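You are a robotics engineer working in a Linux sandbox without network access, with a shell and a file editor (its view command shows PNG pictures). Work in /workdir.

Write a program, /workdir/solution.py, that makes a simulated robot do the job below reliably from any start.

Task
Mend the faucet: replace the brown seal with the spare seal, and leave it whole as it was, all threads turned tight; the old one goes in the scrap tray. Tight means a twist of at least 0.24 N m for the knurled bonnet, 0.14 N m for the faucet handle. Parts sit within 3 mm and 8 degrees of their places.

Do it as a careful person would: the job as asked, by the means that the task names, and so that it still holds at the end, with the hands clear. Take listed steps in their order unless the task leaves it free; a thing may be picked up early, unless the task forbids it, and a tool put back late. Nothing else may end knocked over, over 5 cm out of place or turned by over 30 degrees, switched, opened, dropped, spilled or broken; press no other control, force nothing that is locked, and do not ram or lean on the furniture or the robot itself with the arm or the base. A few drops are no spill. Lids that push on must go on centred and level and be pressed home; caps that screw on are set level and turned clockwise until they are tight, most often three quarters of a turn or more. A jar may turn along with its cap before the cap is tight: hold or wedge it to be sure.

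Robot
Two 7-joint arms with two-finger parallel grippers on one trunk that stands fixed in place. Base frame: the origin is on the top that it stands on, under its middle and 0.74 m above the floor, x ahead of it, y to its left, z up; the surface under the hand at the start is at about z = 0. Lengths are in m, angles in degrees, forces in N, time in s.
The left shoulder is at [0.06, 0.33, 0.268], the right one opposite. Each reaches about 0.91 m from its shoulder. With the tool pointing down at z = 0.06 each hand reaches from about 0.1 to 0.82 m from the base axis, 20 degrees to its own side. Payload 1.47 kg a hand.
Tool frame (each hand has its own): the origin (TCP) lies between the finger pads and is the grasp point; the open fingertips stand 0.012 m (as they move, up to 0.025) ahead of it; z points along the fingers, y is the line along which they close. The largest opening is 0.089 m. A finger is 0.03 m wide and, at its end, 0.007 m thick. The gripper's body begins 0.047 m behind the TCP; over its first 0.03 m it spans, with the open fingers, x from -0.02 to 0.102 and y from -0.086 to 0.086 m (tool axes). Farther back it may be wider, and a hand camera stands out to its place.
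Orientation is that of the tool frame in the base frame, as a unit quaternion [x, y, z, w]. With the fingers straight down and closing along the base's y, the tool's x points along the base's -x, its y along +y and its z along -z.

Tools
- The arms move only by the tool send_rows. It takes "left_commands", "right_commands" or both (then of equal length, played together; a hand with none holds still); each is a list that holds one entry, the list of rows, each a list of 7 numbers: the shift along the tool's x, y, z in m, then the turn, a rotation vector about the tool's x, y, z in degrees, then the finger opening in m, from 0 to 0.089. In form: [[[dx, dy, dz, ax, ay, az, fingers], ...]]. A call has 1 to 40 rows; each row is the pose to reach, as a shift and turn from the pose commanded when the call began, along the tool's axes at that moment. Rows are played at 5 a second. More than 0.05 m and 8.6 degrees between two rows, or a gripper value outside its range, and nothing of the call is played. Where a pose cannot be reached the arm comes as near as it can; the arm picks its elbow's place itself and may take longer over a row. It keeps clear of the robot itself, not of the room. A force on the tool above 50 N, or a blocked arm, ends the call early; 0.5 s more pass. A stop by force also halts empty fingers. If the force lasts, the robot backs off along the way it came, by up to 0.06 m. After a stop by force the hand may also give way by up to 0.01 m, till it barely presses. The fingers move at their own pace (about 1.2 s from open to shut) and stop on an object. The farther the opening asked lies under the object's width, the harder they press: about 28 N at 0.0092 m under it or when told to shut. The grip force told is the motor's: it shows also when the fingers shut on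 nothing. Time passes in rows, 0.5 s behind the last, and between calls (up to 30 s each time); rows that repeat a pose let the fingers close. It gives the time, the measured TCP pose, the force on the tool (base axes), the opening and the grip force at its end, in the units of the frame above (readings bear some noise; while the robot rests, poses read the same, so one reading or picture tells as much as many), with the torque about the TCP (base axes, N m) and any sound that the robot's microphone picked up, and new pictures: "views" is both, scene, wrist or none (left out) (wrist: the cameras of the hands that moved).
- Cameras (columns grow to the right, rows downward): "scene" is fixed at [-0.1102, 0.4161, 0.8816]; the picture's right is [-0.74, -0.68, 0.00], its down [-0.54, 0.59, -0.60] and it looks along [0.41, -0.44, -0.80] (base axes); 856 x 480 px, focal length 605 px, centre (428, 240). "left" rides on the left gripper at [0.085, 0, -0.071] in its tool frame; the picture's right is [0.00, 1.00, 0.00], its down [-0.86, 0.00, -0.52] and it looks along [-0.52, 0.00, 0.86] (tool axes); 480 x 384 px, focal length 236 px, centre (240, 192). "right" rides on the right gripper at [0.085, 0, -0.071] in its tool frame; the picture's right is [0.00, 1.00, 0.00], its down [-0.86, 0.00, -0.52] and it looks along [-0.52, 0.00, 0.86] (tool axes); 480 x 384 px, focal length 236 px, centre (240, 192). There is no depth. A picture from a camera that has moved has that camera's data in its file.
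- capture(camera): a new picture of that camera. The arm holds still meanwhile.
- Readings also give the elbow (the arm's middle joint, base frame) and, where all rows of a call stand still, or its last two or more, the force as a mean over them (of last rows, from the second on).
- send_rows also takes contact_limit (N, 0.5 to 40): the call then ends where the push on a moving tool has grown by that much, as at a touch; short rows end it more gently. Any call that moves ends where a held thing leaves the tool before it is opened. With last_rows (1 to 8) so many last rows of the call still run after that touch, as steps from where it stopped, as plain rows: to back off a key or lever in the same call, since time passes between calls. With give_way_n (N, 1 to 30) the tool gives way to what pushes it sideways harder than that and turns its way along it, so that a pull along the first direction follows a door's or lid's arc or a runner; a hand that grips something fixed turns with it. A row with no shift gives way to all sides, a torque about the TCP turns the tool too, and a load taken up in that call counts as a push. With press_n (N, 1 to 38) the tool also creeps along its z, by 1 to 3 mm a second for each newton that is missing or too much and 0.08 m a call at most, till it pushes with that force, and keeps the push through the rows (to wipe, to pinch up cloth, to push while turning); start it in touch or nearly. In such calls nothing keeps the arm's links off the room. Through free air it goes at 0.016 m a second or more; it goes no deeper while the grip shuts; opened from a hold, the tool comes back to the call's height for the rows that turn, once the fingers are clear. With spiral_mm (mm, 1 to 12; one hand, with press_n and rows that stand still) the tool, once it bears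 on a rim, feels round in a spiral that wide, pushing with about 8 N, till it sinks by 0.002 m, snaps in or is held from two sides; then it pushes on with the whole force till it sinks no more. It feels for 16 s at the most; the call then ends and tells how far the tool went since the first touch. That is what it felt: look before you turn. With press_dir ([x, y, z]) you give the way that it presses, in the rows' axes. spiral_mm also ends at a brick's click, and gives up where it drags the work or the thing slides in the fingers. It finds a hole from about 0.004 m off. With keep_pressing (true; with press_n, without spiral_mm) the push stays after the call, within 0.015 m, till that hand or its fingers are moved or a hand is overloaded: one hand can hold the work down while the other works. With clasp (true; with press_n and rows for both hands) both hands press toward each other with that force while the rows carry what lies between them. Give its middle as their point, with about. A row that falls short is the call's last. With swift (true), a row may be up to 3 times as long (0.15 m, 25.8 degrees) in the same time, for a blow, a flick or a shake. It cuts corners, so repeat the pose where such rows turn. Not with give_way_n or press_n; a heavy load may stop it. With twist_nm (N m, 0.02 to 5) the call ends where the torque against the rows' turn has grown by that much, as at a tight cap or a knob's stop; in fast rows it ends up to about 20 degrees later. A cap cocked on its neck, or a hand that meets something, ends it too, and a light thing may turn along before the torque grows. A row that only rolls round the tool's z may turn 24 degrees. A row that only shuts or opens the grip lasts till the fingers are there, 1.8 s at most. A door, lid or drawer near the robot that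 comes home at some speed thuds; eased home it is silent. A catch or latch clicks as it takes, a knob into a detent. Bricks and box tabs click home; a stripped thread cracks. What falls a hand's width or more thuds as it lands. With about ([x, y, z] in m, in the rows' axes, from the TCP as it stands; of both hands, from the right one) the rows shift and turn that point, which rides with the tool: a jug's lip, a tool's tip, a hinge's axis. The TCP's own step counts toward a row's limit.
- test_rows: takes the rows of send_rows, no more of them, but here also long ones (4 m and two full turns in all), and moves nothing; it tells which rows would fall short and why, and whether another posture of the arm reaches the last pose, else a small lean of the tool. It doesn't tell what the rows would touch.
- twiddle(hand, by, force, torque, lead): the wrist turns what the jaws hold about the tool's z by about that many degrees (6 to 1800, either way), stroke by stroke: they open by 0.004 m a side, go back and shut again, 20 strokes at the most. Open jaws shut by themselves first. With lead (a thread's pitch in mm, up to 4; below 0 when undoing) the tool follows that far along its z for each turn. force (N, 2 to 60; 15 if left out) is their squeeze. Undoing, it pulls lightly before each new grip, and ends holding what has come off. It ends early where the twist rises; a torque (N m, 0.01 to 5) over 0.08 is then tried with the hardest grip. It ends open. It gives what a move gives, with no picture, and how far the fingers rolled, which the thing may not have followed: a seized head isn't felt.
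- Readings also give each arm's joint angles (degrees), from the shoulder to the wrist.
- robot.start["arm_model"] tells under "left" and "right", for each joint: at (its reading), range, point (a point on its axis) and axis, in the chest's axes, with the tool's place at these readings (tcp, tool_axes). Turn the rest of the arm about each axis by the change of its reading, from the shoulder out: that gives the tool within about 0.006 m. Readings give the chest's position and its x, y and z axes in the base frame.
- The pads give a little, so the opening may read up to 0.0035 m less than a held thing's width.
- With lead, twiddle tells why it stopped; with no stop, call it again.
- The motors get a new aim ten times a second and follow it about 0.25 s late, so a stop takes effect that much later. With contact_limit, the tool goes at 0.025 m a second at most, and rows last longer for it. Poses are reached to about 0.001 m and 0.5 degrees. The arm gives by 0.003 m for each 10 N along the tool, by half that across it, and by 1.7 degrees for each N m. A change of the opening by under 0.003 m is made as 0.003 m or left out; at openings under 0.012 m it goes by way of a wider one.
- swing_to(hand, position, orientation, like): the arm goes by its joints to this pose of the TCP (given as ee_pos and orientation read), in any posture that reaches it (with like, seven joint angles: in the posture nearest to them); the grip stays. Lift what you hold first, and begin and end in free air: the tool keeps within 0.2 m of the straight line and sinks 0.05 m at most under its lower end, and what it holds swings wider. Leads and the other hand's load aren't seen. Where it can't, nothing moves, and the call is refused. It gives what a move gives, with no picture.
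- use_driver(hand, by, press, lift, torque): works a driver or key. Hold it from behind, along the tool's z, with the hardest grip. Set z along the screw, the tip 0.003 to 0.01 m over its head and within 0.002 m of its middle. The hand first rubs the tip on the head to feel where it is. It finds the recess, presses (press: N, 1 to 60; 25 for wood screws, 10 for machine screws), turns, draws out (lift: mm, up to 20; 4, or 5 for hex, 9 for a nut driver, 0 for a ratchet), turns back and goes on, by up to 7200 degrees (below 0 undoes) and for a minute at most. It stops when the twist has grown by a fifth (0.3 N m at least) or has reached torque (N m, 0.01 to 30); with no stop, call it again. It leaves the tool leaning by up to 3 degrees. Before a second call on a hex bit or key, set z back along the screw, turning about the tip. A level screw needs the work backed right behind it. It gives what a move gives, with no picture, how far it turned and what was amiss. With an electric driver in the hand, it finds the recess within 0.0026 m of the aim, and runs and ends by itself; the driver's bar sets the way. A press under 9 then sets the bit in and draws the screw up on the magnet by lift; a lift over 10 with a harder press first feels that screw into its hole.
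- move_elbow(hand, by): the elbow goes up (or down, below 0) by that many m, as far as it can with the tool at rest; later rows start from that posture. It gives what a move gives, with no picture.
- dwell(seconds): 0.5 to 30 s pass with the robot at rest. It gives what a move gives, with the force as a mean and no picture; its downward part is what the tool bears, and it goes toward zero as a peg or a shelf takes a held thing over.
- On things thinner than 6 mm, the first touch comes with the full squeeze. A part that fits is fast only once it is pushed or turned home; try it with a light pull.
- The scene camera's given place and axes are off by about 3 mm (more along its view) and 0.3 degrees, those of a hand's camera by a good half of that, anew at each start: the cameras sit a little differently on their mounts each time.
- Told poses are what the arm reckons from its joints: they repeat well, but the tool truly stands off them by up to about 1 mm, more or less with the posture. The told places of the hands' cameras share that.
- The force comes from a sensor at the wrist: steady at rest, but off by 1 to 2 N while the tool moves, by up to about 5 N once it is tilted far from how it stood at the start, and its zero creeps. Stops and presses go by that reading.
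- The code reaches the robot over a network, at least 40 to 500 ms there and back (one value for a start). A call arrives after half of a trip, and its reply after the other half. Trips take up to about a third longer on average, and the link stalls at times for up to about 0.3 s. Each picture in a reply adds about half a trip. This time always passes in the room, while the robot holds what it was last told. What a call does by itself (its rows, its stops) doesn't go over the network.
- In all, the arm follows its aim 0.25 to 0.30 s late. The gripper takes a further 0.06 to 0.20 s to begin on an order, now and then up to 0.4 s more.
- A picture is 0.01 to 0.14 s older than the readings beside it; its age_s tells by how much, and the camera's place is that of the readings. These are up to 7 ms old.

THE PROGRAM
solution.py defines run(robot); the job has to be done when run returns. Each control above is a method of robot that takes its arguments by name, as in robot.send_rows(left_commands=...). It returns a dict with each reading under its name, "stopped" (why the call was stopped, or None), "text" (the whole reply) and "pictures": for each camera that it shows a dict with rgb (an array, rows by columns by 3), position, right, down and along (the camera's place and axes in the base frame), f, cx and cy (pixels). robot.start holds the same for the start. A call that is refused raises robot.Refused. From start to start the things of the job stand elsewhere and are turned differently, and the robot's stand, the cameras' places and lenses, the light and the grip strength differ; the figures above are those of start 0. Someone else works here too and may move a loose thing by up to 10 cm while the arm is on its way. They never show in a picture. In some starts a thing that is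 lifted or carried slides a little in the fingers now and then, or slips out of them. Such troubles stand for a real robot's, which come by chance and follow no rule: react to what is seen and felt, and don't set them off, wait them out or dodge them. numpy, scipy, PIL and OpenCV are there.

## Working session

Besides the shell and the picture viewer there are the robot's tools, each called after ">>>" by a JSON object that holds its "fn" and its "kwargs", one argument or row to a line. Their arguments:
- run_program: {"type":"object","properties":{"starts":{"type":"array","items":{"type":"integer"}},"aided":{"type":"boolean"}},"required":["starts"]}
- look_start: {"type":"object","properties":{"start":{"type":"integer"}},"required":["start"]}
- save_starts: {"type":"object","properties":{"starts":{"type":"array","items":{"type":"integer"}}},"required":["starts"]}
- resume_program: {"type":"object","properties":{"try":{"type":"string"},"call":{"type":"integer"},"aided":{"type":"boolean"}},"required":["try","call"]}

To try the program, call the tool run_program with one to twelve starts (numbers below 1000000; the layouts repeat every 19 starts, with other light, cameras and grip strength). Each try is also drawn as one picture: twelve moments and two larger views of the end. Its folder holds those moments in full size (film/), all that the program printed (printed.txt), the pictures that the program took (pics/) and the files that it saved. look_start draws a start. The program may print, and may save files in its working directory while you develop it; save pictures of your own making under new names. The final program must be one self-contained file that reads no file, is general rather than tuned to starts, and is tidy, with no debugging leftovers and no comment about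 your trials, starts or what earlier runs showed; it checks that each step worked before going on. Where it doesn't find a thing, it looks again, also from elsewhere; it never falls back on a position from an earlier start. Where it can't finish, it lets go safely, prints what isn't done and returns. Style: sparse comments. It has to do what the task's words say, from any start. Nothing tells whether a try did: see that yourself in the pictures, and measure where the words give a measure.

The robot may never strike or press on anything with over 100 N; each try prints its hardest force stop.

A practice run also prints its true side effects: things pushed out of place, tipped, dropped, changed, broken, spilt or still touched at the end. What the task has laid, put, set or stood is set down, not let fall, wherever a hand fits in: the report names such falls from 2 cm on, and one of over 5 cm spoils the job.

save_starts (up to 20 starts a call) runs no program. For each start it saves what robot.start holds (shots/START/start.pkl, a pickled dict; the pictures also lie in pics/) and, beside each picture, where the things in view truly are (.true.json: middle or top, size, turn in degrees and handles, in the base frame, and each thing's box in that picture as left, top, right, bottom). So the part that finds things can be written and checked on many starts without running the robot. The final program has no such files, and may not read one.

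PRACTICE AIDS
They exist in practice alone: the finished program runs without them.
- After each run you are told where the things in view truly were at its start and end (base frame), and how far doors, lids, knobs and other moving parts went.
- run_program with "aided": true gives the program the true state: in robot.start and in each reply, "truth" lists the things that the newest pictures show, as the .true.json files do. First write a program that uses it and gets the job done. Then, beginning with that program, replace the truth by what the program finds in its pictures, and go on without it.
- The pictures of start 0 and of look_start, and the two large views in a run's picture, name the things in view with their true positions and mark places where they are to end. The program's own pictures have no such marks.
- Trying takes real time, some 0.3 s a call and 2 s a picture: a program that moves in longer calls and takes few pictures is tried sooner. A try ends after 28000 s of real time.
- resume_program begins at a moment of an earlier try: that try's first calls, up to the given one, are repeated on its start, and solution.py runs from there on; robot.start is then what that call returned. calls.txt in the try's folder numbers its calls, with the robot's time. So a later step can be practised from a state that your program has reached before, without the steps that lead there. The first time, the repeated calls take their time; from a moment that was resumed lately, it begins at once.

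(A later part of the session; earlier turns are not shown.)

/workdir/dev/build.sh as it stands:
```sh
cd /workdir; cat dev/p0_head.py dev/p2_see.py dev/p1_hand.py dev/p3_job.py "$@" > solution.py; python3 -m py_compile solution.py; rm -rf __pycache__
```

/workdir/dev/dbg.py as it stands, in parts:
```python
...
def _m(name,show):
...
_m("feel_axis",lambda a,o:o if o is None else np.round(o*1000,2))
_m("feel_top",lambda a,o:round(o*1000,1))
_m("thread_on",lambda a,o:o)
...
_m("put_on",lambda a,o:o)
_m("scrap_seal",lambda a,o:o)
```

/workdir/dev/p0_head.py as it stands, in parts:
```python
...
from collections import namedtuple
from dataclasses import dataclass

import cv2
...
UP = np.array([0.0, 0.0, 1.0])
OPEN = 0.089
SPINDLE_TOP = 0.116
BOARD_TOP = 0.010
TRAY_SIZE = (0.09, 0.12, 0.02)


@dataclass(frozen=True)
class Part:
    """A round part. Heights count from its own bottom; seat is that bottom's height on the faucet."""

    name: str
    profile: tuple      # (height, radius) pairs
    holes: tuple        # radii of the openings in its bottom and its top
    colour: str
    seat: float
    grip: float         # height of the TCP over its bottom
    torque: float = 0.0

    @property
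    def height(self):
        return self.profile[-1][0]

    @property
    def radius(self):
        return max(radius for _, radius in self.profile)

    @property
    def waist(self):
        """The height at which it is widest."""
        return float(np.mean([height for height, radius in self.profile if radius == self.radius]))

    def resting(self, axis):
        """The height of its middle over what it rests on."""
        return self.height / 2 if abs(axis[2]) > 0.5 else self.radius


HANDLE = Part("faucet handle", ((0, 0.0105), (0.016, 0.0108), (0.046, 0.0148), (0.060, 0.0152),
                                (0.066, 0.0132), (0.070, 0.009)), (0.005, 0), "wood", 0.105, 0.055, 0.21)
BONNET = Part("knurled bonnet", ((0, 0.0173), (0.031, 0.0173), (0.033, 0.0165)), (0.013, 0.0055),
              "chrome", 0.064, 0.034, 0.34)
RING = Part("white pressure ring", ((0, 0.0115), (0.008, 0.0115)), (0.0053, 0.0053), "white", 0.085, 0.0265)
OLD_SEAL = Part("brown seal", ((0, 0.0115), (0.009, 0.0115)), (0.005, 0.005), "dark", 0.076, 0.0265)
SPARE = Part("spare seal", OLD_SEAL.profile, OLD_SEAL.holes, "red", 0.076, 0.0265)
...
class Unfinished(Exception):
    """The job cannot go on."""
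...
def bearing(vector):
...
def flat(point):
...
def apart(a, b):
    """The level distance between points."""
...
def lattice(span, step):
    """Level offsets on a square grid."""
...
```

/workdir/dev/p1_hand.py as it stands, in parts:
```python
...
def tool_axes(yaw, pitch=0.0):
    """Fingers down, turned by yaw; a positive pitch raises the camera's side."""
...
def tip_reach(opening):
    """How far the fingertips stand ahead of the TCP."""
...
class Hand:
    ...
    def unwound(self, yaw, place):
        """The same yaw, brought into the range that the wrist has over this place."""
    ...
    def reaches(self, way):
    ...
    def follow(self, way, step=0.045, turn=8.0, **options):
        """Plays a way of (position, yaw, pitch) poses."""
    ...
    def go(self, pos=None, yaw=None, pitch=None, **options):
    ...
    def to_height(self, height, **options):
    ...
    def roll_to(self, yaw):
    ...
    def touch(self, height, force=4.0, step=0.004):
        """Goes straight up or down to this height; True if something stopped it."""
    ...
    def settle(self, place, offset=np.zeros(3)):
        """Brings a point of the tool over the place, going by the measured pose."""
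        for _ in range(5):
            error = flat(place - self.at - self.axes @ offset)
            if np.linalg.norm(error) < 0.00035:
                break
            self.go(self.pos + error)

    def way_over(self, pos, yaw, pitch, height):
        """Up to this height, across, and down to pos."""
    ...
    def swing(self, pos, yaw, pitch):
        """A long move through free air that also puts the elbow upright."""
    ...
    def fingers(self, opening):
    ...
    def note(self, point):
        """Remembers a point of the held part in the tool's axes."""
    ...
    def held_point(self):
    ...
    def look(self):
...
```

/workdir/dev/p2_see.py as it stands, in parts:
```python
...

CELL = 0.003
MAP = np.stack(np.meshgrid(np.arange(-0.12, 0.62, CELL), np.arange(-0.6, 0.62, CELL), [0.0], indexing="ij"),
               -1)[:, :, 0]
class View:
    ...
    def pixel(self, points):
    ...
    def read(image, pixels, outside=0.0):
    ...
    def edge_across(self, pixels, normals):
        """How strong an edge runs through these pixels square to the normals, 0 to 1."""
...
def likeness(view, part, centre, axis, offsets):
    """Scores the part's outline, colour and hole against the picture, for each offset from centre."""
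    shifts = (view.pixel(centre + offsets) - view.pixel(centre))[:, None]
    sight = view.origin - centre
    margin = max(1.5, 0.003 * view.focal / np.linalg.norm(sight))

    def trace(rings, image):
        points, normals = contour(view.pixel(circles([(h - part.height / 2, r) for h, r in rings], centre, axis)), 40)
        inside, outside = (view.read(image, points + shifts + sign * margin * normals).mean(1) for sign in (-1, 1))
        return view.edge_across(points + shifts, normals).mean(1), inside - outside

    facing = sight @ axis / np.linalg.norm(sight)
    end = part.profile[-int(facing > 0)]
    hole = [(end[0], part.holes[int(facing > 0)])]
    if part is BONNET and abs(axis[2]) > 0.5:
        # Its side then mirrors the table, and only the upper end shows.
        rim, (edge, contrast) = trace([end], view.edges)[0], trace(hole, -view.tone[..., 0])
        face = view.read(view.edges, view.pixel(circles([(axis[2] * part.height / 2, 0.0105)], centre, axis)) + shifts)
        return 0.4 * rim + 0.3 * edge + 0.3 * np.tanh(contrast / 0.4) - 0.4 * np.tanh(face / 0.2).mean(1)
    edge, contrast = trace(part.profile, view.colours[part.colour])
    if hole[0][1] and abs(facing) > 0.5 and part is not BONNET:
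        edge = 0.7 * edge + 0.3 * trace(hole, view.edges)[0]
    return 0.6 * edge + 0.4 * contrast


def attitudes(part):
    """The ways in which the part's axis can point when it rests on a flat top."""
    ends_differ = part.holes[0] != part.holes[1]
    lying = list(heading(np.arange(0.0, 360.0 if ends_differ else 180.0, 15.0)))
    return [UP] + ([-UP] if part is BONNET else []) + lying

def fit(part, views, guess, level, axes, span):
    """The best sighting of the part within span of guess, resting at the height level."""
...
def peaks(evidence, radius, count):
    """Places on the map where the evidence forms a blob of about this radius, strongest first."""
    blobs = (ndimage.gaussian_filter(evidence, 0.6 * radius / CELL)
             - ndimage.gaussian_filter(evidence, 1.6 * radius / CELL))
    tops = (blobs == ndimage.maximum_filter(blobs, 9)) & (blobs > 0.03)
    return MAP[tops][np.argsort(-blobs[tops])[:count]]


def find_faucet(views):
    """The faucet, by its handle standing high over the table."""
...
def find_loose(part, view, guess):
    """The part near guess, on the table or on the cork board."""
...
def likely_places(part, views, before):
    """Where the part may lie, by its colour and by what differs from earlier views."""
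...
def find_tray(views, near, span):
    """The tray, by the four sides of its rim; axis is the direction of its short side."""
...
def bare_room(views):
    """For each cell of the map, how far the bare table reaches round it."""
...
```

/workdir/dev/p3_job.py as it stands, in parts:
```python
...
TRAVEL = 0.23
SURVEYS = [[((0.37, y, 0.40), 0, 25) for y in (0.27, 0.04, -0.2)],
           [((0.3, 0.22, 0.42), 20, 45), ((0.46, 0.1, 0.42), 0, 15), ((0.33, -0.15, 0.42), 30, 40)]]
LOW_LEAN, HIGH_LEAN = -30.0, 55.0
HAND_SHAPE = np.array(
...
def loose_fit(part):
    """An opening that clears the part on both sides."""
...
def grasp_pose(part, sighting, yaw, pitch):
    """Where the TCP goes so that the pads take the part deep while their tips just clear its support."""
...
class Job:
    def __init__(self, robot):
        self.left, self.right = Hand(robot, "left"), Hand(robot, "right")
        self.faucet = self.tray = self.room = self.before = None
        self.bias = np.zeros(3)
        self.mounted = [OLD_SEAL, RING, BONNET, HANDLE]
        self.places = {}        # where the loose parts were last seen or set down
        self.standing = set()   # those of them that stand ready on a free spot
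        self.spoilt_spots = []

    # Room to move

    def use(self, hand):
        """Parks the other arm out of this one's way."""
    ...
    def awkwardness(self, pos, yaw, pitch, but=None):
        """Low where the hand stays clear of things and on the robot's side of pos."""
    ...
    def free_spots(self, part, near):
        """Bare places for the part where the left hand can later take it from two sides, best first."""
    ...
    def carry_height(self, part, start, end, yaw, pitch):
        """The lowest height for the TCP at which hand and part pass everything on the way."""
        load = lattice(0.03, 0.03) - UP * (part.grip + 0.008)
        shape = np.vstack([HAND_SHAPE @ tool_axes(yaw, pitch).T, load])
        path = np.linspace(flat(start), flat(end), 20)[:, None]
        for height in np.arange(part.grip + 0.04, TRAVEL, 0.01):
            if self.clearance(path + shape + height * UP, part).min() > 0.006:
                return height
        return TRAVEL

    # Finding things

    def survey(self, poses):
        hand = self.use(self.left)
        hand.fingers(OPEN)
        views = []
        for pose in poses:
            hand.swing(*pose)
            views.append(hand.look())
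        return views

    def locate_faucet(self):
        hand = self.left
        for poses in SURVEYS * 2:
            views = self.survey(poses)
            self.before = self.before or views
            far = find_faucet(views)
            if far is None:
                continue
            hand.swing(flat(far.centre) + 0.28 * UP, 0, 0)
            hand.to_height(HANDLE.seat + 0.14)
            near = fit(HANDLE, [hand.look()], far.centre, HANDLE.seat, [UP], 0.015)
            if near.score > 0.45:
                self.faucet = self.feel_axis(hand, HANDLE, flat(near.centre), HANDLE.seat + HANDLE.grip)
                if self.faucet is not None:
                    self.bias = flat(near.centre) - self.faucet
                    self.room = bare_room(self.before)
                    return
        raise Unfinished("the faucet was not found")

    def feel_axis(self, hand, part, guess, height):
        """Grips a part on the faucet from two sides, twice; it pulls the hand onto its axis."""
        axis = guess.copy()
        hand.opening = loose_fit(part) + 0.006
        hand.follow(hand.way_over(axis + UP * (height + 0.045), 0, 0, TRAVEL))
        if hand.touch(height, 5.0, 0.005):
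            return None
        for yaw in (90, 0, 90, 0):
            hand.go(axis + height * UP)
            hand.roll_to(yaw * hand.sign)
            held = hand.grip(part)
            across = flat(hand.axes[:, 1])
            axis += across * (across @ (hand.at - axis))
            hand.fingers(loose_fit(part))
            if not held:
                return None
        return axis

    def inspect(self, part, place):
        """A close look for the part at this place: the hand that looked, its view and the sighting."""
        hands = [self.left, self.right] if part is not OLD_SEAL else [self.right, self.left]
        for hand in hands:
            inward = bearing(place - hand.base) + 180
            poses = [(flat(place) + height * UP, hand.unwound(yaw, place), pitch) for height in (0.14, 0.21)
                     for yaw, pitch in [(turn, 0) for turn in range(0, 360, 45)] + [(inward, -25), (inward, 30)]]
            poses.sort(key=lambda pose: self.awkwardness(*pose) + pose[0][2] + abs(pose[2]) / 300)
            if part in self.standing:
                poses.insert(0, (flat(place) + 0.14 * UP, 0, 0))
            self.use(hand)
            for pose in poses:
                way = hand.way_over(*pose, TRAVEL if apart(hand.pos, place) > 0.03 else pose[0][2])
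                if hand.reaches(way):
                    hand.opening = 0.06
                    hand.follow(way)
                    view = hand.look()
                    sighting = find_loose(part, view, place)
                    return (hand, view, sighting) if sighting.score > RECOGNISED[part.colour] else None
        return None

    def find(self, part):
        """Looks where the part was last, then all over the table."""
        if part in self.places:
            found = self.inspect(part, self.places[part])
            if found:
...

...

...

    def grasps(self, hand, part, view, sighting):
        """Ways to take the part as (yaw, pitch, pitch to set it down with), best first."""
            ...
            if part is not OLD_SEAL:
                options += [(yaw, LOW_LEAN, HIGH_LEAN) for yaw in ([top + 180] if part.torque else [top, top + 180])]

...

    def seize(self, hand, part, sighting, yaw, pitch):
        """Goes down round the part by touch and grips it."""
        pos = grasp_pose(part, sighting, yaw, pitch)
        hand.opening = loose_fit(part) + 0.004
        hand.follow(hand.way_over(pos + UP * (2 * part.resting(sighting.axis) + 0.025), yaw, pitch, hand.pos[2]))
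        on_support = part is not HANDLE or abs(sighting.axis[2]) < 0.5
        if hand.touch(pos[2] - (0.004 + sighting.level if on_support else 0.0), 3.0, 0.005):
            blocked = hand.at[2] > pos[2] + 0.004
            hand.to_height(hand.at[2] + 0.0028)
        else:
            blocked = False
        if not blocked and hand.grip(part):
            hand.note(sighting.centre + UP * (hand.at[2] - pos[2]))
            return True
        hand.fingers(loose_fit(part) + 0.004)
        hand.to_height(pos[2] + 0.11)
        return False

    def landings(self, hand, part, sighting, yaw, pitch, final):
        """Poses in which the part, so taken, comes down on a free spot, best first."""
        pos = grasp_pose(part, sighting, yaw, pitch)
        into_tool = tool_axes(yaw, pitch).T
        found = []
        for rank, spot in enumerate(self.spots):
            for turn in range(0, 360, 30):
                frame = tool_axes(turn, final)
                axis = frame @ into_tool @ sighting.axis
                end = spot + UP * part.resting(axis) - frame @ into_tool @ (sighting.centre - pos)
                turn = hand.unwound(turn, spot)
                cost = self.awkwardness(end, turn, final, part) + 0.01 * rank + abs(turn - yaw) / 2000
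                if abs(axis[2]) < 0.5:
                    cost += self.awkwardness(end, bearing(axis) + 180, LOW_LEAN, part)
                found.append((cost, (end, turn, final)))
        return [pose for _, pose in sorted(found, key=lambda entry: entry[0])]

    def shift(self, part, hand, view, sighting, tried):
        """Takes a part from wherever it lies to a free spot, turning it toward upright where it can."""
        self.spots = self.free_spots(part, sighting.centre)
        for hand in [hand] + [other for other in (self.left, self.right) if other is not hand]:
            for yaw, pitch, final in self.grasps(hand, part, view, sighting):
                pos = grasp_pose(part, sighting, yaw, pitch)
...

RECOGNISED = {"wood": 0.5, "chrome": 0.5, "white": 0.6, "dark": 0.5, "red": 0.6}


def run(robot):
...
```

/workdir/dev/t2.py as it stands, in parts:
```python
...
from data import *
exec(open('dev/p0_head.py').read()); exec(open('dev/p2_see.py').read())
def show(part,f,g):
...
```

```bash
cd /workdir; for d in runs/016_*; do echo $d; tail -n +3 $d/printed.txt | cut -c1-170; done; grep -n "knurl \[" runs/024_start0/log.txt | sed -n 1,12p | cut -c1-170
```

```text
runs/016_start0
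0 9.8 [  -1.    0.  -23. -164.    0.] 0.019 None
19 47.9 [  -1.    0.  -23. -159.    0.] 0.0187 None
runs/016_start114
0 9.9 [   0.   -0.  -21. -165.    0.] 0.0184 None
7 21.3 [   1.   -0.  -22. -159.    0.] 0.0179 None
9 25.3 [   1.   -0.  -19. -158.    0.] 0.0179 None
runs/016_start133
0 9.9 [  -0.    1.  -23. -164.    0.] 0.0188 None
17 44.2 [  -0.    0.  -23. -159.    0.] 0.0185 None
18 46.6 [  -1.    1.  -20. -158.    0.] 0.0185 None
runs/016_start152
0 9.5 [  -1.   -2.  -22. -164.    0.] 0.0192 None
runs/016_start171
0 9.9 [   1.    1.  -22. -165.    1.] 0.0186 None
runs/016_start19
0 9.7 [  -0.   -0.  -22. -165.    0.] 0.0189 None
runs/016_start190
0 10.2 [   1.   -0.  -22. -164.    0.] 0.018 None
7 24.6 [   1.   -0.  -21. -159.    0.] 0.0175 None
runs/016_start209
0 11.4 [   0.    0.  -22. -164.    0.] 0.0185 None
17 48.6 [   0.   -0.  -22. -157.    0.] 0.018 None
runs/016_start38
0 10.7 [   0.   -0.  -23. -165.    0.] 0.0182 None
6 21.6 [   1.    0.  -22. -159.    0.] 0.0179 None
12 35.3 [   1.   -0.  -20. -158.    0.] 0.0176 None
14 40.4 [   0.   -0.  -17. -158.    0.] 0.0179 None
runs/016_start57
0 10.1 [   0.   -0.  -22. -165.    0.] 0.0185 None
runs/016_start76
0 12.4 [   1.    0.  -22. -165.    0.] 0.0185 None
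3 19.1 [  -0.    0.  -22. -159.    0.] 0.018 None
8 30.4 [   1.    1.  -20. -158.    0.] 0.018 None
9 32.2 [   5.   53. -139.  -44.   90.] 0.0151 stopped in row 5 (left hand): the held thing left the tool; 
position: [-0.0001, -0.0, 0.2682]
chest axes: [[1.0, 0.0, 0.0], [0.0, 1.0, 0.0], [0.0, 0.0, 1.0]]
stopped in row 5 (left hand): the held thing left the tool; the commanded pose is now the measured one
{'name': 'spare seal', 'centre': [0.333, 0.284, 0.011], 'size': [0.023, 0.023, 0.009], 'yaw': -43.0, 'tilt': 90, 'foot_top_z': [-0.004, 0.026]}
runs/016_start95
0 10.8 [  -1.   -0.  -22. -165.    0.] 0.0185 None
10 34.1 [  -1.   -1.  -22. -159.    0.] 0.0178 None
16 49.5 [  -0.   -1.  -20. -158.    0.] 0.0175 None
1:0.0 l __init__<__init__ [339.7, 194.6, 365.9] y-0 w88.7 F[0.2, -0.1, -0.1] t0.0  | spare [264, 300, 15] y-166 t0 | knurl [270, 45, 80] y-90 t0 | fauce [270, 45, 140] y-
116:174.3 l unscrew<take_off [270.2, 44.9, 98.4] y-180 w34.7 F[1.2, -1.2, 0.2] t-0.02  | knurl [270, 45, 81] y90 t0
122:185.5 l unscrew<take_off [269.2, 44.8, 99.2] y-180 w34.7 F[-1.4, 3.5, 2.2] t-0.05  | knurl [270, 45, 82] y-90 t0
128:196.0 l unscrew<take_off [269.3, 45.0, 100.0] y-180 w34.7 F[0.1, -0.6, 0.1] t-0.01  | knurl [270, 45, 83] y90 t0
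134:206.2 l unscrew<take_off [269.8, 44.8, 100.7] y-180 w34.7 F[1.0, 1.7, 0.1] t0.03  | knurl [270, 45, 83] y-90 t0
140:216.9 l unscrew<take_off [269.0, 44.8, 101.3] y-180 w34.7 F[-1.3, 3.3, 2.0] t-0.04  | knurl [270, 45, 84] y90 t0
146:227.8 l unscrew<take_off [269.8, 44.8, 102.0] y-180 w34.7 F[-0.1, 0.4, 1.4] t-0.03  | knurl [270, 45, 85] y-90 t0
152:238.4 l unscrew<take_off [269.5, 44.4, 102.5] y-180 w34.7 F[-0.3, 0.5, 0.2] t-0.01  | knurl [270, 45, 86] y91 t0
153:240.1 l fingers<unscrew<take_off [269.5, 44.4, 102.5] y180 w50.3 F[0.1, 0.3, 0.0] t0.0  | knurl [270, 45, 85] y90 t0
155:244.4 l fingers<grip<unscrew [269.7, 44.6, 103.1] y0 w34.7 F[-0.2, 1.3, 0.2] t-0.01  | knurl [270, 44, 85] y90 t0
156:245.6 l to_height<touch<unscrew [269.7, 44.9, 110.6] y0 w34.7 F[-0.1, 0.5, -1.1] t-0.01  | knurl [270, 45, 92] y90 t0
157:248.2 l to_height<touch<take_off [269.8, 44.8, 156.3] y0 w34.7 F[0.0, 0.4, -1.1] t-0.02  | knurl [270, 45, 138] y90 t0
```

```bash
cd /workdir; sed -n 8,60p runs/024_start0/log.txt | cut -c1-190; sed -n 96,115p runs/024_start0/log.txt | cut -c1-190
```

```text
  # find_faucet 0.66 [269.8, 46.6, 140.0] ax[0.0, 0.0, 1.0] lv0.105 0.1s
12.5 l swing<locate_faucet [270.2, 46.9, 279.9] y-0 w88.7 F[0.1, 0.2, 0.0] t0.0 
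13.3 l to_height<locate_faucet [269.5, 46.1, 244.7] y-0 w88.7 F[-0.1, 0.1, 0.1] t0.0 
== feel_axis faucet handle
15.5 l feel_axis<locate_faucet [269.1, 46.6, 204.6] y-0 w52.0 F[0.1, 0.1, 0.1] t0.0 
18.1 l to_height<touch<feel_axis [269.4, 46.4, 159.7] y-0 w52.0 F[0.1, -0.3, 0.1] t0.0 
18.9 l feel_axis<locate_faucet [269.4, 46.4, 159.9] y-0 w52.0 F[0.0, -0.1, 0.2] t0.0 
20.6 l roll_to<feel_axis<locate_faucet [269.0, 46.0, 159.8] y90 w52.0 F[-0.1, 0.1, 0.0] t0.0 
22.6 l fingers<grip<feel_axis [269.9, 46.3, 159.8] y90 w30.3 F[2.5, 0.1, 0.6] t0.01 
24.4 l fingers<feel_axis<locate_faucet [270.0, 46.3, 159.8] y90 w45.6 F[-0.2, -0.1, 0.0] t0.0 
25.2 l feel_axis<locate_faucet [269.9, 46.3, 159.7] y90 w45.6 F[0.0, 0.3, 0.2] t0.0 
26.9 l roll_to<feel_axis<locate_faucet [269.9, 46.1, 159.9] y-0 w45.9 F[-0.1, 0.2, 0.0] t0.0 
28.7 l fingers<grip<feel_axis [269.8, 45.0, 160.2] y-0 w30.3 F[-0.4, -2.9, 0.0] t0.0 
30.3 l fingers<feel_axis<locate_faucet [270.1, 46.4, 160.3] y-0 w45.9 F[0.2, 0.0, 0.0] t-0.01 
31.1 l feel_axis<locate_faucet [269.6, 44.7, 160.1] y-0 w45.9 F[0.0, 0.0, 0.0] t0.0 
32.8 l roll_to<feel_axis<locate_faucet [269.9, 45.0, 159.7] y90 w45.9 F[0.1, 0.1, -0.1] t0.0 
34.6 l fingers<grip<feel_axis [269.9, 45.3, 159.4] y90 w30.3 F[-1.2, 0.0, 0.4] t0.01 
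36.2 l fingers<feel_axis<locate_faucet [269.9, 45.3, 159.4] y90 w45.6 F[0.2, -0.1, -0.1] t0.0 
37.0 l feel_axis<locate_faucet [269.9, 45.2, 159.4] y90 w45.6 F[0.3, 0.2, -0.3] t0.0 
38.7 l roll_to<feel_axis<locate_faucet [269.7, 45.0, 159.6] y-0 w45.9 F[-0.2, 0.0, 0.1] t0.01 
40.5 l fingers<grip<feel_axis [269.7, 44.9, 159.7] y0 w30.3 F[-0.3, 0.1, 0.1] t0.01 
42.3 l fingers<feel_axis<locate_faucet [269.7, 44.9, 159.7] y0 w45.9 F[0.1, 0.0, -0.2] t0.02 
== feel_axis -> [269.9  44.9   0. ]
44.4 l fingers<survey<find [269.7, 44.9, 159.7] y0 w88.7 F[0.0, -0.1, -0.2] t0.01 
45.6 l to_height<swing<survey [270.3, 45.3, 279.8] y0 w88.7 F[0.1, 0.1, -0.4] t0.01 
47.4 l swing<survey<find [370.2, 270.5, 399.9] y-0 w88.7 F[0.2, 0.1, 0.0] t0.01 
49.6 l swing<survey<find [370.3, 39.8, 400.2] y0 w88.7 F[-0.3, 0.2, -0.1] t0.0 
51.5 l swing<survey<find [369.7, -109.8, 399.2] y0 w88.7 F[0.0, 0.1, 0.1] t0.01 SHORT
  # likely_places spare seal[[0.264, 0.303], [0.618, 0.246], [0.618, 0.12], [0.618, 0.336], [0.252, -0.033]] 0.0s
56.2 l inspect<find<make_ready [262.7, 303.6, 140.5] y-0 w59.8 F[-0.1, 0.0, 0.0] t0.0 
  # find_loose spare seal 0.99 [263.3, 300.7, 14.5] ax[0.0, 0.0, 1.0] lv0.01 0.2s
== shift spare seal
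60.0 l shift<make_ready [262.3, 300.8, 140.3] y90 w59.8 F[0.1, -0.1, 0.1] t-0.01 
61.8 l seize<shift<make_ready [262.1, 300.9, 70.1] y90 w42.8 F[0.0, 0.0, 0.0] t0.0 
65.5 l to_height<touch<seize [261.8, 300.9, 33.7] y90 w42.8 F[-0.6, 0.4, 2.0] t0.0 the force on the tool changed by a
66.4 l to_height<seize<shift [262.9, 301.3, 37.3] y90 w42.8 F[0.0, 0.0, 0.2] t0.0 
68.2 l fingers<grip<seize [262.8, 301.3, 36.2] y90 w19.0 F[0.1, 0.0, 0.2] t0.0  | spare [263, 300, 15] y-164 t0
70.2 l lower<shift<make_ready [140.5, 114.9, 41.3] y90 w19.0 F[-0.2, 0.2, -0.1] t0.0  | spare [140, 113, 20] y-164 t0
72.0 l to_height<touch<lower [140.2, 114.8, 25.9] y90 w18.7 F[0.0, 0.0, 0.3] t0.01 the force on the tool changed by a | spare [140, 114, 5] y-158 t0
73.6 l fingers<let_go<shift [140.2, 114.7, 25.9] y90 w38.4 F[0.1, -0.1, 0.2] t0.01 
74.5 l let_go<shift<make_ready [140.4, 115.0, 66.6] y90 w38.4 F[-0.1, 0.0, -0.1] t0.0 
== shift -> None
78.1 l inspect<find<make_ready [140.1, 114.6, 140.2] y-0 w59.5 F[0.1, 0.1, -0.2] t-0.01 
  # find_loose spare seal 1.00 [139.6, 114.8, 4.5] ax[0.0, 0.0, 1.0] lv0.0 0.1s
== take_off faucet handle
80.6 l hold_on_faucet<take_off [269.1, 45.7, 190.1] y-0 w46.2 F[0.1, 0.2, 0.0] t0.01 
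81.6 l hold_on_faucet<take_off [269.2, 45.1, 159.9] y-0 w46.2 F[0.1, 0.5, -0.1] t-0.01 
82.5 l settle<hold_on_faucet<take_off [269.3, 45.2, 160.1] y-0 w46.2 F[0.1, 0.2, 0.0] t-0.01 
83.3 l settle<hold_on_faucet<take_off [270.0, 44.5, 160.1] y-0 w46.2 F[0.2, 0.4, 0.0] t0.01 
84.1 l settle<hold_on_faucet<take_off [270.7, 45.2, 159.9] y-0 w46.2 F[0.1, 0.2, -0.1] t-0.01 
84.9 l settle<hold_on_faucet<take_off [269.9, 44.7, 160.1] y-0 w46.2 F[0.0, 0.1, 0.1] t0.0 
86.8 l fingers<grip<hold_on_faucet [269.6, 45.0, 160.1] y-0 w30.3 F[1.1, -1.4, 0.4] t0.0 
87.8 l to_height<touch<unscrew [269.6, 45.0, 160.1] y-0 w30.3 F[0.7, -0.6, 0.1] t0.01 the force on the tool changed by a
151.4 l to_height<touch<unscrew [269.4, 45.3, 172.3] y-0 w30.3 F[-0.1, 0.0, -1.1] t0.0  | fauce [270, 45, 152] y-89 t0
152.2 l to_height<touch<take_off [270.1, 44.8, 177.3] y-0 w30.3 F[0.1, 0.1, -1.2] t-0.01  | fauce [270, 45, 157] y-89 t0
154.4 l lower<set_aside<take_off [256.4, -74.1, 68.8] y-0 w30.3 F[0.3, 0.2, -0.5] t0.0  | fauce [257, -74, 49] y-89 t0
156.1 l to_height<touch<lower [255.7, -75.0, 55.1] y-0 w30.3 F[0.1, 0.8, 0.4] t-0.01 the force on the tool changed by a | fauce [256, -75, 35] y-89 t0
158.0 l fingers<let_go<set_aside [256.7, -74.2, 55.1] y-0 w45.6 F[0.2, 0.1, 0.0] t-0.01 
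158.8 l let_go<set_aside<take_off [256.6, -73.3, 95.7] y-0 w45.6 F[0.1, 0.4, -0.2] t0.0 
160.1 l inspect<find<make_ready [256.4, -74.8, 139.7] y-0 w59.5 F[0.0, 0.5, -0.1] t0.0 
  # find_loose faucet handle 0.78 [255.8, -73.6, 35.0] ax[0.0, 0.0, 1.0] lv0.0 0.2s
== take_off -> None
== take_off knurled bonnet
162.9 l hold_on_faucet<take_off [269.9, 46.1, 127.8] y-0 w50.7 F[-0.1, 0.2, -0.2] t0.0 
163.9 l hold_on_faucet<take_off [270.9, 45.9, 97.5] y-0 w50.7 F[0.2, 0.5, -0.2] t0.0 
164.7 l settle<hold_on_faucet<take_off [269.5, 44.7, 97.6] y-0 w50.7 F[-0.4, 0.3, -0.1] t0.0 
165.5 l settle<hold_on_faucet<take_off [270.1, 45.4, 97.7] y-0 w50.7 F[0.1, 0.4, 0.2] t0.0 
166.4 l settle<hold_on_faucet<take_off [269.4, 44.5, 97.7] y-0 w50.7 F[0.1, 0.6, 0.0] t0.0 
167.2 l settle<hold_on_faucet<take_off [270.3, 45.2, 97.7] y-0 w50.7 F[0.1, 0.4, -0.3] t-0.01 
168.0 l settle<hold_on_faucet<take_off [269.4, 44.5, 97.7] y-0 w50.7 F[0.2, 0.5, -0.5] t-0.01 
169.8 l fingers<grip<hold_on_faucet [269.5, 44.8, 97.7] y-0 w34.7 F[-0.3, 3.8, 1.4] t-0.03 
170.9 l to_height<touch<unscrew [269.5, 44.8, 97.7] y-0 w34.7 F[-0.8, 1.0, 0.2] t0.07 the force on the tool changed by a
171.7 l to_height<unscrew<take_off [269.5, 44.8, 97.7] y-0 w34.7 F[0.3, 1.3, 0.2] t-0.05 
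```

```bash
cd /workdir; cp dev/p3_job.py dev/old_p3.txt; python3 - <<'E'
s=open('dev/p0_head.py').read()
s=s.replace('''    torque: float = 0.0
''','''    tight: float = 0.0  # the twist that its thread needs
''').replace('"wood", 0.105, 0.055, 0.21)','"wood", 0.105, 0.055, 0.14)').replace('"chrome", 0.064, 0.034, 0.34)','"chrome", 0.064, 0.034, 0.24)')
s=s.replace('''TRAY_SIZE = (0.09, 0.12, 0.02)
''','''TRAY_SIZE = (0.09, 0.12, 0.02)
TRAY_FLOOR = 0.004
''')
open('dev/p0_head.py','w').write(s)
s=open('dev/p1_hand.py').read()
s=s.replace('''        for _ in range(5):
            error = flat(place - self.at - self.axes @ offset)
            if np.linalg.norm(error) < 0.00035:
                break
            self.go(self.pos + error)''','''        for _ in range(3):
            error = flat(place - self.at - self.axes @ offset)
            if np.linalg.norm(error) < 0.0005:
                break
            self.go(self.pos + 0.6 * error)''')
open('dev/p1_hand.py','w').write(s)
s=open('dev/p2_see.py').read()
s=s.replace('''    blobs = (ndimage.gaussian_filter(evidence, 0.6 * radius / CELL)
             - ndimage.gaussian_filter(evidence, 1.6 * radius / CELL))
''','''    narrow, wide = (ndimage.gaussian_filter(evidence, k * radius / CELL, mode="constant") for k in (0.6, 1.6))
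    blobs = narrow - wide
''')
s=s.replace('''CELL = 0.003
''','''RECOGNISED = {"wood": 0.5, "chrome": 0.5, "white": 0.6, "dark": 0.5, "red": 0.6}
CELL = 0.003
''')
s=s.replace('''    edge, contrast = trace(part.profile, view.colours[part.colour])
    if hole[0][1] and abs(facing) > 0.5 and part is not BONNET:
''','''    edge, contrast = trace(part.profile, view.colours[part.colour])
    if part is BONNET:
        # The knurl runs along the axis.
        crown = centre + lattice(0.009, 0.003) + UP * (part.radius - 0.001)
        along = view.pixel(centre + 0.01 * axis) - view.pixel(centre)
        along /= np.linalg.norm(along)
        pixels = view.pixel(crown) + shifts
        edge = 0.7 * edge + 0.5 * (view.edge_across(pixels, along[::-1] * [1, -1])
                                   - view.edge_across(pixels, along)).mean(1)
    elif hole[0][1] and abs(facing) > 0.5:
''')
open('dev/p2_see.py','w').write(s)

s=open('dev/p3_job.py').read()
s=s.replace('''SURVEYS = [[((0.37, y, 0.40), 0, 25) for y in (0.27, 0.04, -0.2)],
           [((0.3, 0.22, 0.42), 20, 45), ((0.46, 0.1, 0.42), 0, 15), ((0.33, -0.15, 0.42), 30, 40)]]
''','''SURVEYS = [("left", [((0.37, y, 0.39), 0, 25) for y in (0.27, 0.08, -0.08)]),
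           ("right", [((0.37, y, 0.39), 0, 25) for y in (-0.4, -0.22, 0.0)]),
           ("left", [((0.42, y, 0.38), 0, 0) for y in (0.35, 0.15, -0.05)])]
''')
s=s.replace('''        self.faucet = self.tray = self.room = self.before = None
''','''        self.faucet = self.tray = self.room = None
        self.before = None      # views of the table as it was
''').replace('''        self.spoilt_spots = []
''','''        self.spoilt_spots = []
        self.misses = []        # grips that did not get the part, as (part, place, yaw)
''')
a=s.index('    # Finding things'); b=s.index('    def feel_axis')
s=s[:a]+'''    # Finding things

    def survey(self, side, poses):
        hand = self.use(self.left if side == "left" else self.right)
        hand.fingers(OPEN)
        views = []
        for pose in poses:
            hand.swing(*pose)
            views.append(hand.look())
        return views

    def locate_faucet(self):
        hand = self.left
        for survey in SURVEYS * 2:
            views = self.survey(*survey)
            self.before = self.before or views
            far = find_faucet(views)
            if far is None:
                continue
            self.use(hand).swing(flat(far.centre) + 0.28 * UP, 0, 0)
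            hand.to_height(HANDLE.seat + 0.14)
            near = fit(HANDLE, [hand.look()], far.centre, HANDLE.seat, [UP], 0.015)
            if near.score > 0.45:
                self.faucet = self.feel_axis(hand, HANDLE, flat(near.centre))
                if self.faucet is not None:
                    self.bias = flat(near.centre) - self.faucet
                    self.room = bare_room(self.before)
                    return
        raise Unfinished("the faucet was not found")

    def feel_axis(self, hand, part, guess):
        """Grips a part on the faucet from two sides, twice; it pulls the hand onto its axis."""
        axis, height = guess.copy(), part.seat + part.grip
        hand.opening = loose_fit(part) + 0.006
        hand.follow(hand.way_over(axis + UP * (height + 0.045), 0, 0, TRAVEL))
        if hand.touch(height, 5.0, 0.005) and hand.at[2] > height + 0.003:
            return None
        for yaw in (90, 0, 90, 0):
            hand.go(axis + height * UP)
            hand.roll_to(yaw * hand.sign)
            held = hand.grip(part)
            across = flat(hand.axes[:, 1])
            axis += across * (across @ (hand.at - axis))
            hand.fingers(loose_fit(part))
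            if not held:
                return None
        return axis

    def inspect(self, part, place):
        """A close look for the part at this place: the view and the sighting, or None."""
        for hand in [self.right, self.left] if part is OLD_SEAL else [self.left, self.right]:
            if apart(place, hand.base) > 0.85:
                continue
            inward = bearing(place - hand.base) + 180
            poses = [(flat(place) + height * UP, hand.unwound(yaw, place), pitch) for height in (0.14, 0.21)
                     for yaw, pitch in [(turn, 0) for turn in range(0, 360, 45)] + [(inward, -25), (inward, 30)]]
            poses.sort(key=lambda pose: self.awkwardness(*pose) + pose[0][2] + abs(pose[2]) / 300)
            if part in self.standing:
                poses.insert(0, (flat(place) + 0.14 * UP, 0, 0))
            self.use(hand)
            for pose in poses:
                way = hand.way_over(*pose, TRAVEL if apart(hand.pos, place) > 0.03 else pose[0][2])
                if hand.reaches(way):
                    hand.opening = 0.06
                    hand.follow(way)
                    view = hand.look()
                    sighting = find_loose(part, view, place)
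                    return (view, sighting) if sighting.score > RECOGNISED[part.colour] else None
        return None

    def candidates(self, part):
        """Places worth a close look: where the part was last, then all over the table."""
        if part in self.places:
            yield self.places[part]
            del self.places[part]
            self.standing.discard(part)
        elif part is SPARE and HANDLE in self.mounted:
            yield from likely_places(part, self.before, None)[:1]
        seen = []
        for survey in SURVEYS * 2:
            before = self.before if survey is SURVEYS[0] and part is not SPARE else None
            places = [place for place in likely_places(part, self.survey(*survey), before)
                      if all(apart(place, known) > 0.02 for known in [*self.places.values(), *seen])]
            seen += places[:5]
            yield from places[:5]

    def find(self, part):
        for place in self.candidates(part):
            found = self.inspect(part, place)
            if found and len(self.missed(part, found[1].centre)) < 3:
                return found
        raise Unfinished(f"the {part.name} was not found")

    def missed(self, part, place):
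        """The yaws with which the part could not be gripped here."""
        return [yaw for thing, at, yaw in self.misses if thing is part and apart(at, place) < 0.008]

    def locate_tray(self):
        hand = self.use(self.right)
        hand.fingers(OPEN)
        guess = (self.tray or max((find_tray(self.before, (x, y), 0.1) for x in (0.2, 0.4) for y in (-0.4, -0.2)),
                                  key=lambda sighting: sighting.score)).centre
        for place in (guess, guess + [0.0, -0.12, 0.0], guess + [0.0, 0.12, 0.0], (0.3, -0.3), (0.3, -0.1)):
            hand.swing(flat(place) + 0.3 * UP, -45, 0)
            tray = find_tray([hand.look()], place, 0.12)
            if tray.score > 0.5:
                self.tray = tray
                return
        raise Unfinished("the scrap tray was not found")

    def in_tray(self, place):
        offset = place - self.tray.centre
        return (abs(offset @ self.tray.axis) < TRAY_SIZE[0] / 2 - 0.012
                and abs(offset @ np.cross(UP, self.tray.axis)) < TRAY_SIZE[1] / 2 - 0.012)

    # Loose parts

    def lower(self, hand, pos, yaw, pitch, height):
        """Carries the held part over pos and lowers it by touch; False if it meets something too early."""
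        hand.follow(hand.way_over(pos + 0.016 * UP, yaw, pitch, height))
        if apart(hand.at, pos) > 0.01:
            return False
        hand.touch(pos[2] - 0.015, 3.0)
        return hand.at[2] < pos[2] + 0.0125

    def let_go(self, hand):
        part = hand.part
        self.places[part] = flat(hand.held_point())
        hand.fingers(loose_fit(part))
        hand.go(hand.pos - 0.04 * hand.frame[:, 2])

    def set_down(self, hand, spots):
        """Stands the part that is held over the faucet on the first of these spots that takes it."""
        part = hand.part
        for spot in spots:
            below = tool_axes(0) @ hand.hold
            if self.lower(hand, spot - below, 0, 0, SPINDLE_TOP + 0.02 - below[2]):
                self.let_go(hand)
                return
            self.spoilt_spots.append(spot)
        raise Unfinished(f"there is no room to set the {part.name} down")

'''+s[s.index('    def grasps'):s.index('    def seize')].replace('part.torque','part.tight')+'''    def seize(self, hand, part, sighting, yaw, pitch):
        """Goes down round the part by touch and grips it."""
        pos = grasp_pose(part, sighting, yaw, pitch)
        hand.opening = loose_fit(part) + 0.004
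        hand.follow(hand.way_over(pos + UP * (2 * part.resting(sighting.axis) + 0.025), yaw, pitch, hand.pos[2]))
        on_support = part is not HANDLE or abs(sighting.axis[2]) < 0.5
        if hand.touch(pos[2] - (0.004 + sighting.level if on_support else 0.0), 3.0, 0.005):
            hand.to_height(hand.at[2] + 0.0022)
        if hand.at[2] < pos[2] + 0.012 and hand.grip(part):
            hand.note(sighting.centre + UP * (hand.at[2] - pos[2]))
            return True
        hand.fingers(loose_fit(part) + 0.004)
        hand.to_height(pos[2] + 0.11)
        return False

    def landings(self, hand, part, sighting, grasp, spots):
        """Poses in which the part, so taken, comes down on one of the spots, best first."""
        yaw, pitch, final = grasp
        pos = grasp_pose(part, sighting, yaw, pitch)
        into_tool = tool_axes(yaw, pitch).T
        found = []
        for rank, spot in enumerate(spots):
            for turn in range(0, 360, 30):
                frame = tool_axes(turn, final)
                axis = frame @ into_tool @ sighting.axis
                end = spot + UP * part.resting(axis) - frame @ into_tool @ (sighting.centre - pos)
                turn = hand.unwound(turn, spot)
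                cost = self.awkwardness(end, turn, final, part) + 0.01 * rank + abs(turn - yaw) / 2000
                if abs(axis[2]) < 0.5 and part is not OLD_SEAL:
                    cost += self.awkwardness(end, bearing(axis) + 180, LOW_LEAN, part)
                found.append((cost, (end, turn, final)))
        return [pose for _, pose in sorted(found, key=lambda entry: entry[0])]

    def plan_shift(self, hand, part, view, sighting, spots):
        """The best grasp and landing that this hand reaches, with the height between them, or None."""
        for grasp in self.grasps(hand, part, view, sighting):
            yaw, pitch, _ = grasp
            pos = grasp_pose(part, sighting, yaw, pitch)
            if (any(abs(yaw - turn) < 25 for turn in self.missed(part, sighting.centre))
                    or not 0.09 < apart(pos, hand.base) < 0.8):
                continue
            down = self.use(hand).way_over(pos, yaw, pitch, TRAVEL if apart(hand.pos, pos) > 0.05 else hand.pos[2])
            if not hand.reaches(down):
                continue
            for end in self.landings(hand, part, sighting, grasp, spots)[:12]:
                height = max(self.carry_height(part, pos, end[0], *pose) for pose in ((yaw, pitch), end[1:]))
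                if hand.reaches(down + [(flat(pos) + height * UP, yaw, pitch), (flat(end[0]) + height * UP, *end[1:]), end]):
                    return down, end, height
        return None

    def shift(self, part, view, sighting):
        """Takes a part from wherever it lies toward where it is wanted, turning it upright where it can."""
        self.standing.discard(part)
        self.places[part] = flat(sighting.centre)
        spots = self.free_spots(part, sighting.centre)
        choices = [(self.left, spots), (self.right, spots)]
        if part is OLD_SEAL:
            choices = [(self.right, [flat(self.tray.centre) + TRAY_FLOOR * UP]), (self.left, spots)]
        for hand, spots in choices:
            plan = self.plan_shift(hand, part, view, sighting, spots)
            if plan:
                break
        else:
            raise Unfinished(f"the {part.name} lies out of reach")
        down, end, height = plan
        hand.follow(down[:2])
        if not self.seize(hand, part, sighting, *down[-1][1:]):
            self.misses.append((part, sighting.centre, down[-1][1]))
            return
        try:
            if not self.lower(hand, *end, height):
                self.spoilt_spots.append(end[0])
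                self.lower(hand, *down[-1], height)
            elif part is not OLD_SEAL:
                self.standing.add(part)
            self.let_go(hand)
        except Dropped:
            self.places[part] = flat(hand.held_point())
            self.standing.discard(part)
            self.back_off()

    def make_ready(self, part):
        """Sees to it that the part stands upright on a free spot; gives the place of its axis."""
        for _ in range(14):
            view, sighting = self.find(part)
            seen = flat(sighting.centre) - self.bias
            if part in self.standing and sighting.axis[2] > 0.5 and apart(seen, self.places[part]) < 0.015:
                return self.places[part] if apart(seen, self.places[part]) < 0.002 else seen
            self.shift(part, view, sighting)
        raise Unfinished(f"the {part.name} could not be stood up")

    def take(self, part):
        """Picks a part up straight, knowing where its axis lies in the fingers."""
        hand = self.left
        for _ in range(4):
            place = self.make_ready(part)
            hand.opening = loose_fit(part) + 0.004
            hand.go(place + UP * (part.grip + part.height + 0.012), 0 if part is HANDLE else 90, 0)
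            if hand.touch(part.grip, 4.0, 0.005):
                hand.to_height(hand.at[2] + 0.002)
            if part is HANDLE:
                hand.settle(place)
            elif hand.grip(part):
                # Each grip slides the part to the middle along the line on which the fingers close.
                place[0] = hand.at[0]
                hand.fingers(loose_fit(part))
                hand.roll_to(0)
            if hand.at[2] < part.grip + 0.005 and hand.grip(part):
                place[1] = hand.at[1]
                hand.note(place)
                del self.places[part]
                self.standing.discard(part)
                return
            self.back_off()
        raise Unfinished(f"the {part.name} could not be picked up")

    def back_off(self):
        for hand in (self.left, self.right):
            if not hand.parked:
                hand.fingers(max(hand.opening, 0.05))
                hand.to_height(max(hand.pos[2], TRAVEL))

    # On the faucet

    def feel_part(self, hand, part, axis, force=4.0):
        """Lowers the fingertips on both sides of the spindle; gives the height of the part's bottom, if it is there."""
        start = SPINDLE_TOP + part.height + 0.032
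        hand.follow(hand.way_over(axis + start * UP, 0, 0, start if apart(hand.pos, axis) < 0.01 else TRAVEL))
        hand.fingers(0.015)
        hand.touch(part.seat + part.height + 0.005, force, 0.005)
        bottom = hand.at[2] - tip_reach(0.015) - part.height
        hand.to_height(hand.at[2] + 0.004)
        return bottom if bottom > part.seat - 0.0022 else None

    def hold_on_faucet(self, hand, part, axis, bottom):
        """Grips a part that sits on the faucet with its bottom at this height."""
        height = bottom + part.grip
        if apart(hand.pos, axis) > 0.01:
            hand.opening = loose_fit(part)
            hand.follow(hand.way_over(axis + UP * (height + 0.03), 0, 0, TRAVEL))
        elif hand.opening < loose_fit(part):
            hand.fingers(loose_fit(part))
        hand.go(axis + height * UP, 0, 0, step=0.015)
        if not hand.grip(part):
            raise Dropped
        hand.note(axis + bottom * UP)

    def regrip(self, part, yaw):
        """Opens, turns the wrist alone to this yaw and grips again; gives the twist sensor's zero."""
        hand = self.left
        hand.fingers(loose_fit(part))
        hand.roll_to(yaw)
        hand.settle(self.faucet)
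        zero = hand.twist
        if not hand.grip(part):
            raise Dropped
        hand.note(self.faucet + UP * (hand.at[2] - part.grip))
        return zero

    def thread_holds(self):
        """A light pull tells whether the held part is on its thread."""
        hand = self.left
        height = hand.pos[2]
        if not hand.touch(height + 0.007, 4.5, 0.003):
            return False
        hand.to_height(height, step=0.004)
        return True

    def lift_off(self, hand, part, axis, bottom):
        """Takes hold of the topmost part on the faucet and brings it clear of the spindle."""
        self.hold_on_faucet(hand, part, axis, bottom)
        for _ in range(18):
            if not (part.tight and self.thread_holds()):
                break
            hand.go(hand.pos + 0.0007 * UP, 180, turn=20.0)
            self.regrip(part, 0)
        rise = SPINDLE_TOP + 0.008 - hand.held_point()[2]
        if part in (OLD_SEAL, SPARE):
            twists = 2 * int(np.ceil(rise / 0.012))
            free = hand.follow([(hand.pos + 0.006 * (k + 1) * UP, 0 if k % 2 else 60 * hand.sign, 0)
                                for k in range(twists)], turn=5.1)
        else:
            free = not hand.touch(hand.pos[2] + max(rise, 0.002), 15.0, 0.005)
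        if not free:
            raise Dropped

    def take_off(self, hand, part, axis, bottom):
        """Takes a part off the faucet and sets it down; if it slips out on the way, it is left to be looked for."""
        for _ in range(5):
            spots = [flat(self.tray.centre) + TRAY_FLOOR * UP] if part is OLD_SEAL else []
            spots += self.free_spots(part, self.faucet)
            try:
                self.lift_off(self.use(hand), part, axis, bottom)
                self.set_down(hand, spots)
                self.standing |= {part} - {OLD_SEAL}
                bottom = None
            except Dropped:
                self.back_off()
                bottom = self.feel_part(hand, part, axis)
            if bottom is None:
                self.mounted.remove(part)
                return
        raise Unfinished(f"the {part.name} does not come off")

    def set_aside(self, part):
        self.take_off(self.left, part, self.faucet, part.seat)
        self.make_ready(part)

    def scrap(self, part):
        self.locate_tray()
        axis = self.feel_axis(self.right, part, self.faucet)
        self.take_off(self.right, part, self.faucet if axis is None else axis, part.seat)
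        for _ in range(10):
            view, sighting = self.find(part)
            self.locate_tray()
            if self.in_tray(sighting.centre):
                return
            self.shift(part, view, sighting)
        raise Unfinished(f"the {part.name} did not get into the tray")

    def thread_on(self, part):
        """Feels the held part's hole onto the spindle with light straight touches."""
        hand = self.left
        entry = SPINDLE_TOP - (part.height - 0.004 if part is BONNET else 0.0)
        grip = -(hand.frame @ hand.hold)[2]
        hand.follow(hand.way_over(self.faucet + UP * (SPINDLE_TOP + 0.011) - hand.frame @ hand.hold, 0, 0,
                                  SPINDLE_TOP + 0.02 + grip))
        hand.settle(self.faucet, hand.hold)
        offsets = lattice(0.003, 0.0002)
        chance = np.exp(-(offsets ** 2).sum(1) / (2 * 0.001 ** 2))
        for _ in range(20):
            hand.touch(grip + part.seat - 0.004, 14.0 if part is SPARE else 5.0, 0.003)
            tried, depth = flat(hand.held_point()) - self.faucet, entry + grip - hand.at[2]
            if depth > 0.012 or part.tight and self.thread_holds():
                return True
            if not part.tight:
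                hand.to_height(hand.at[2] + 0.005)
            chance *= 1 - 0.9 * np.exp(-((offsets - tried) ** 2).sum(1) / (2 * 0.0006 ** 2))
            hand.go(hand.pos + flat(self.faucet + offsets[chance.argmax()] - hand.held_point()))
        hand.to_height(SPINDLE_TOP + 0.012 + grip)
        return False

    def screw_tight(self, part):
        """Half turns until the twist rises, then small steps until it is well above what the part needs."""
        hand = self.left
        height, snug, above = hand.at[2], False, 0
        for _ in range(16):
            zero = self.regrip(part, 180)
            while hand.yaw > 1:
                if snug and hand.twist - zero > 0.05:
                    hand.go(yaw=hand.yaw - 3)
                else:
                    pos = flat(hand.pos) + UP * (height - 0.002 if hand.yaw > 179 else hand.pos[2])
                    snug |= not hand.go(pos, 0, turn=4.0 if snug else 10.0, twist_nm=0.07)
                above = above + 1 if hand.twist - zero > 1.15 * part.tight else 0
                if above and (above > 5 or hand.twist - zero > 1.45 * part.tight):
                    return True
            height = hand.at[2]
        return False

    def mount(self, part):
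        """Brings a loose part onto the spindle; gives the height of its bottom there, or None."""
        hand = self.left
        self.take(part)
        spots = self.free_spots(part, self.faucet)
        try:
            if not self.thread_on(part):
                self.set_down(hand, spots)
                self.standing.add(part)
                return None
            hand.fingers(loose_fit(part))
        except Dropped:
            self.back_off()
        return self.feel_part(hand, part, self.faucet, 32.0 if part is SPARE else 4.0)

    def put_on(self, part):
        hand = self.use(self.left)
        for _ in range(6):
            bottom = self.mount(part)
            if bottom is None:
                continue
            self.mounted.append(part)
            tight = True
            if part.tight:
                try:
                    self.hold_on_faucet(hand, part, self.faucet, bottom)
                    tight = self.screw_tight(part)
                except Dropped:
                    tight = False
                hand.fingers(loose_fit(part))
                bottom = self.feel_part(hand, part, self.faucet) or part.seat
            if tight and bottom < part.seat + 0.0025:
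                return
            self.take_off(hand, part, self.faucet, bottom)
        raise Unfinished(f"the {part.name} does not go home")

    def withdraw(self):
        """Sets down whatever is still held and parks both arms."""
        for hand in (self.left, self.right):
            with suppress(Dropped):
                if hand.part:
                    hand.touch(0.02)
        self.back_off()
        self.use(self.left)
        self.use(self.right)


def run(robot):
    job = Job(robot)
    steps = [("find the faucet", job.locate_faucet), ("lay the spare seal ready", partial(job.make_ready, SPARE)),
             *[(f"take the {part.name} off", partial(job.set_aside, part)) for part in (HANDLE, BONNET, RING)],
             ("put the brown seal in the scrap tray", partial(job.scrap, OLD_SEAL)),
             *[(f"put the {part.name} on", partial(job.put_on, part)) for part in (SPARE, RING, BONNET, HANDLE)]]
    try:
        while steps:
            steps[0][1]()
            del steps[0]
        print("The faucet is mended.")
    except (Unfinished, robot.Refused) as reason:
        print(f"Stopped: {reason}. Not done: {', '.join(name for name, _ in steps)}.")
    with suppress(robot.Refused):
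        job.withdraw()
'''
open('dev/p3_job.py','w').write(s)
s=open('dev/p0_head.py').read()
s=s.replace("from dataclasses import dataclass\n","from contextlib import suppress\nfrom dataclasses import dataclass\nfrom functools import partial\n")
open('dev/p0_head.py','w').write(s)
s=open('dev/dbg.py').read()
s=s.replace('_m("feel_top",lambda a,o:round(o*1000,1))','_m("feel_part",lambda a,o:o and round((o-a[2].seat)*1000,1))').replace('_m("scrap_seal",lambda a,o:o)','_m("scrap",lambda a,o:o)')
open('dev/dbg.py','w').write(s)
E
sh dev/build.sh dev/dbg.py; python3 dev/t2.py; python3 -m pyflakes solution.py 2>&1 | head
```

```text
t0/pics/199_left.png knurle 0.90 [ 137.2 -115.6] [0. 0.] | 0.26 [ 136.7 -115.8] [-0. -0.] | 0.44 [ 143.6 -116. ] [-0. -1.]
t0/pics/215_left.png knurle 0.89 [ 138.1 -117.8] [0. 0.] | 0.25 [ 137.7 -118.2] [-0. -0.] | 0.43 [ 143.  -116.6] [ 0.26 -0.97]
t0/pics/261_left.png knurle 0.89 [ 136.8 -117.4] [0. 0.] | 0.26 [ 136.5 -117.6] [-0. -0.] | 0.44 [ 143.2 -117.8] [0. 1.]
t0/pics/319_left.png knurle 0.90 [ 155.4 -115. ] [0. 0.] | 0.21 [ 127.3 -117.6] [-0. -0.] | 0.44 [ 161.9 -113.9] [ 0.16 -0.99]
t0/pics/356_left.png knurle 0.89 [ 144.4 -121.1] [0. 0.] | 0.25 [ 144.  -121.5] [-0. -0.] | 0.44 [ 150. -120.] [ 0.26 -0.97]
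t0/pics/237_left.png knurle 0.41 [ 251.1 -115.6] [0. 0.] | 0.28 [ 237.5 -116.4] [-0. -0.] | 0.75 [ 257.2 -113.4] [-0.5   0.87]
t0/pics/237_left.png faucet 0.51 [243.7 -46.9] [0. 0.] | 0.55 [247.2 -49.3] [-0. -0.] | 0.77 [248.2 -51.8] [-0.71 -0.71]
t0/pics/260_left.png knurle 0.48 [ 250.3 -115.4] [0. 0.] | 0.25 [235.2 -92.5] [-0. -0.] | 0.79 [ 257.  -113.2] [-0.45  0.89]
t0/pics/260_left.png faucet 0.41 [236.4 -45.7] [0. 0.] | 0.44 [241.3 -44.4] [-0. -0.] | 0.75 [248.2 -51.2] [-0.67 -0.74]
t0/pics/260_left.png white  0.98 [ 200.6 -103.6] [0. 0.] | 0.98 [ 200.6 -103.6] [-0. -0.] | 0.72 [ 195.5 -103.8] [1.   0.05]
python3.13: No module named pyflakes
```

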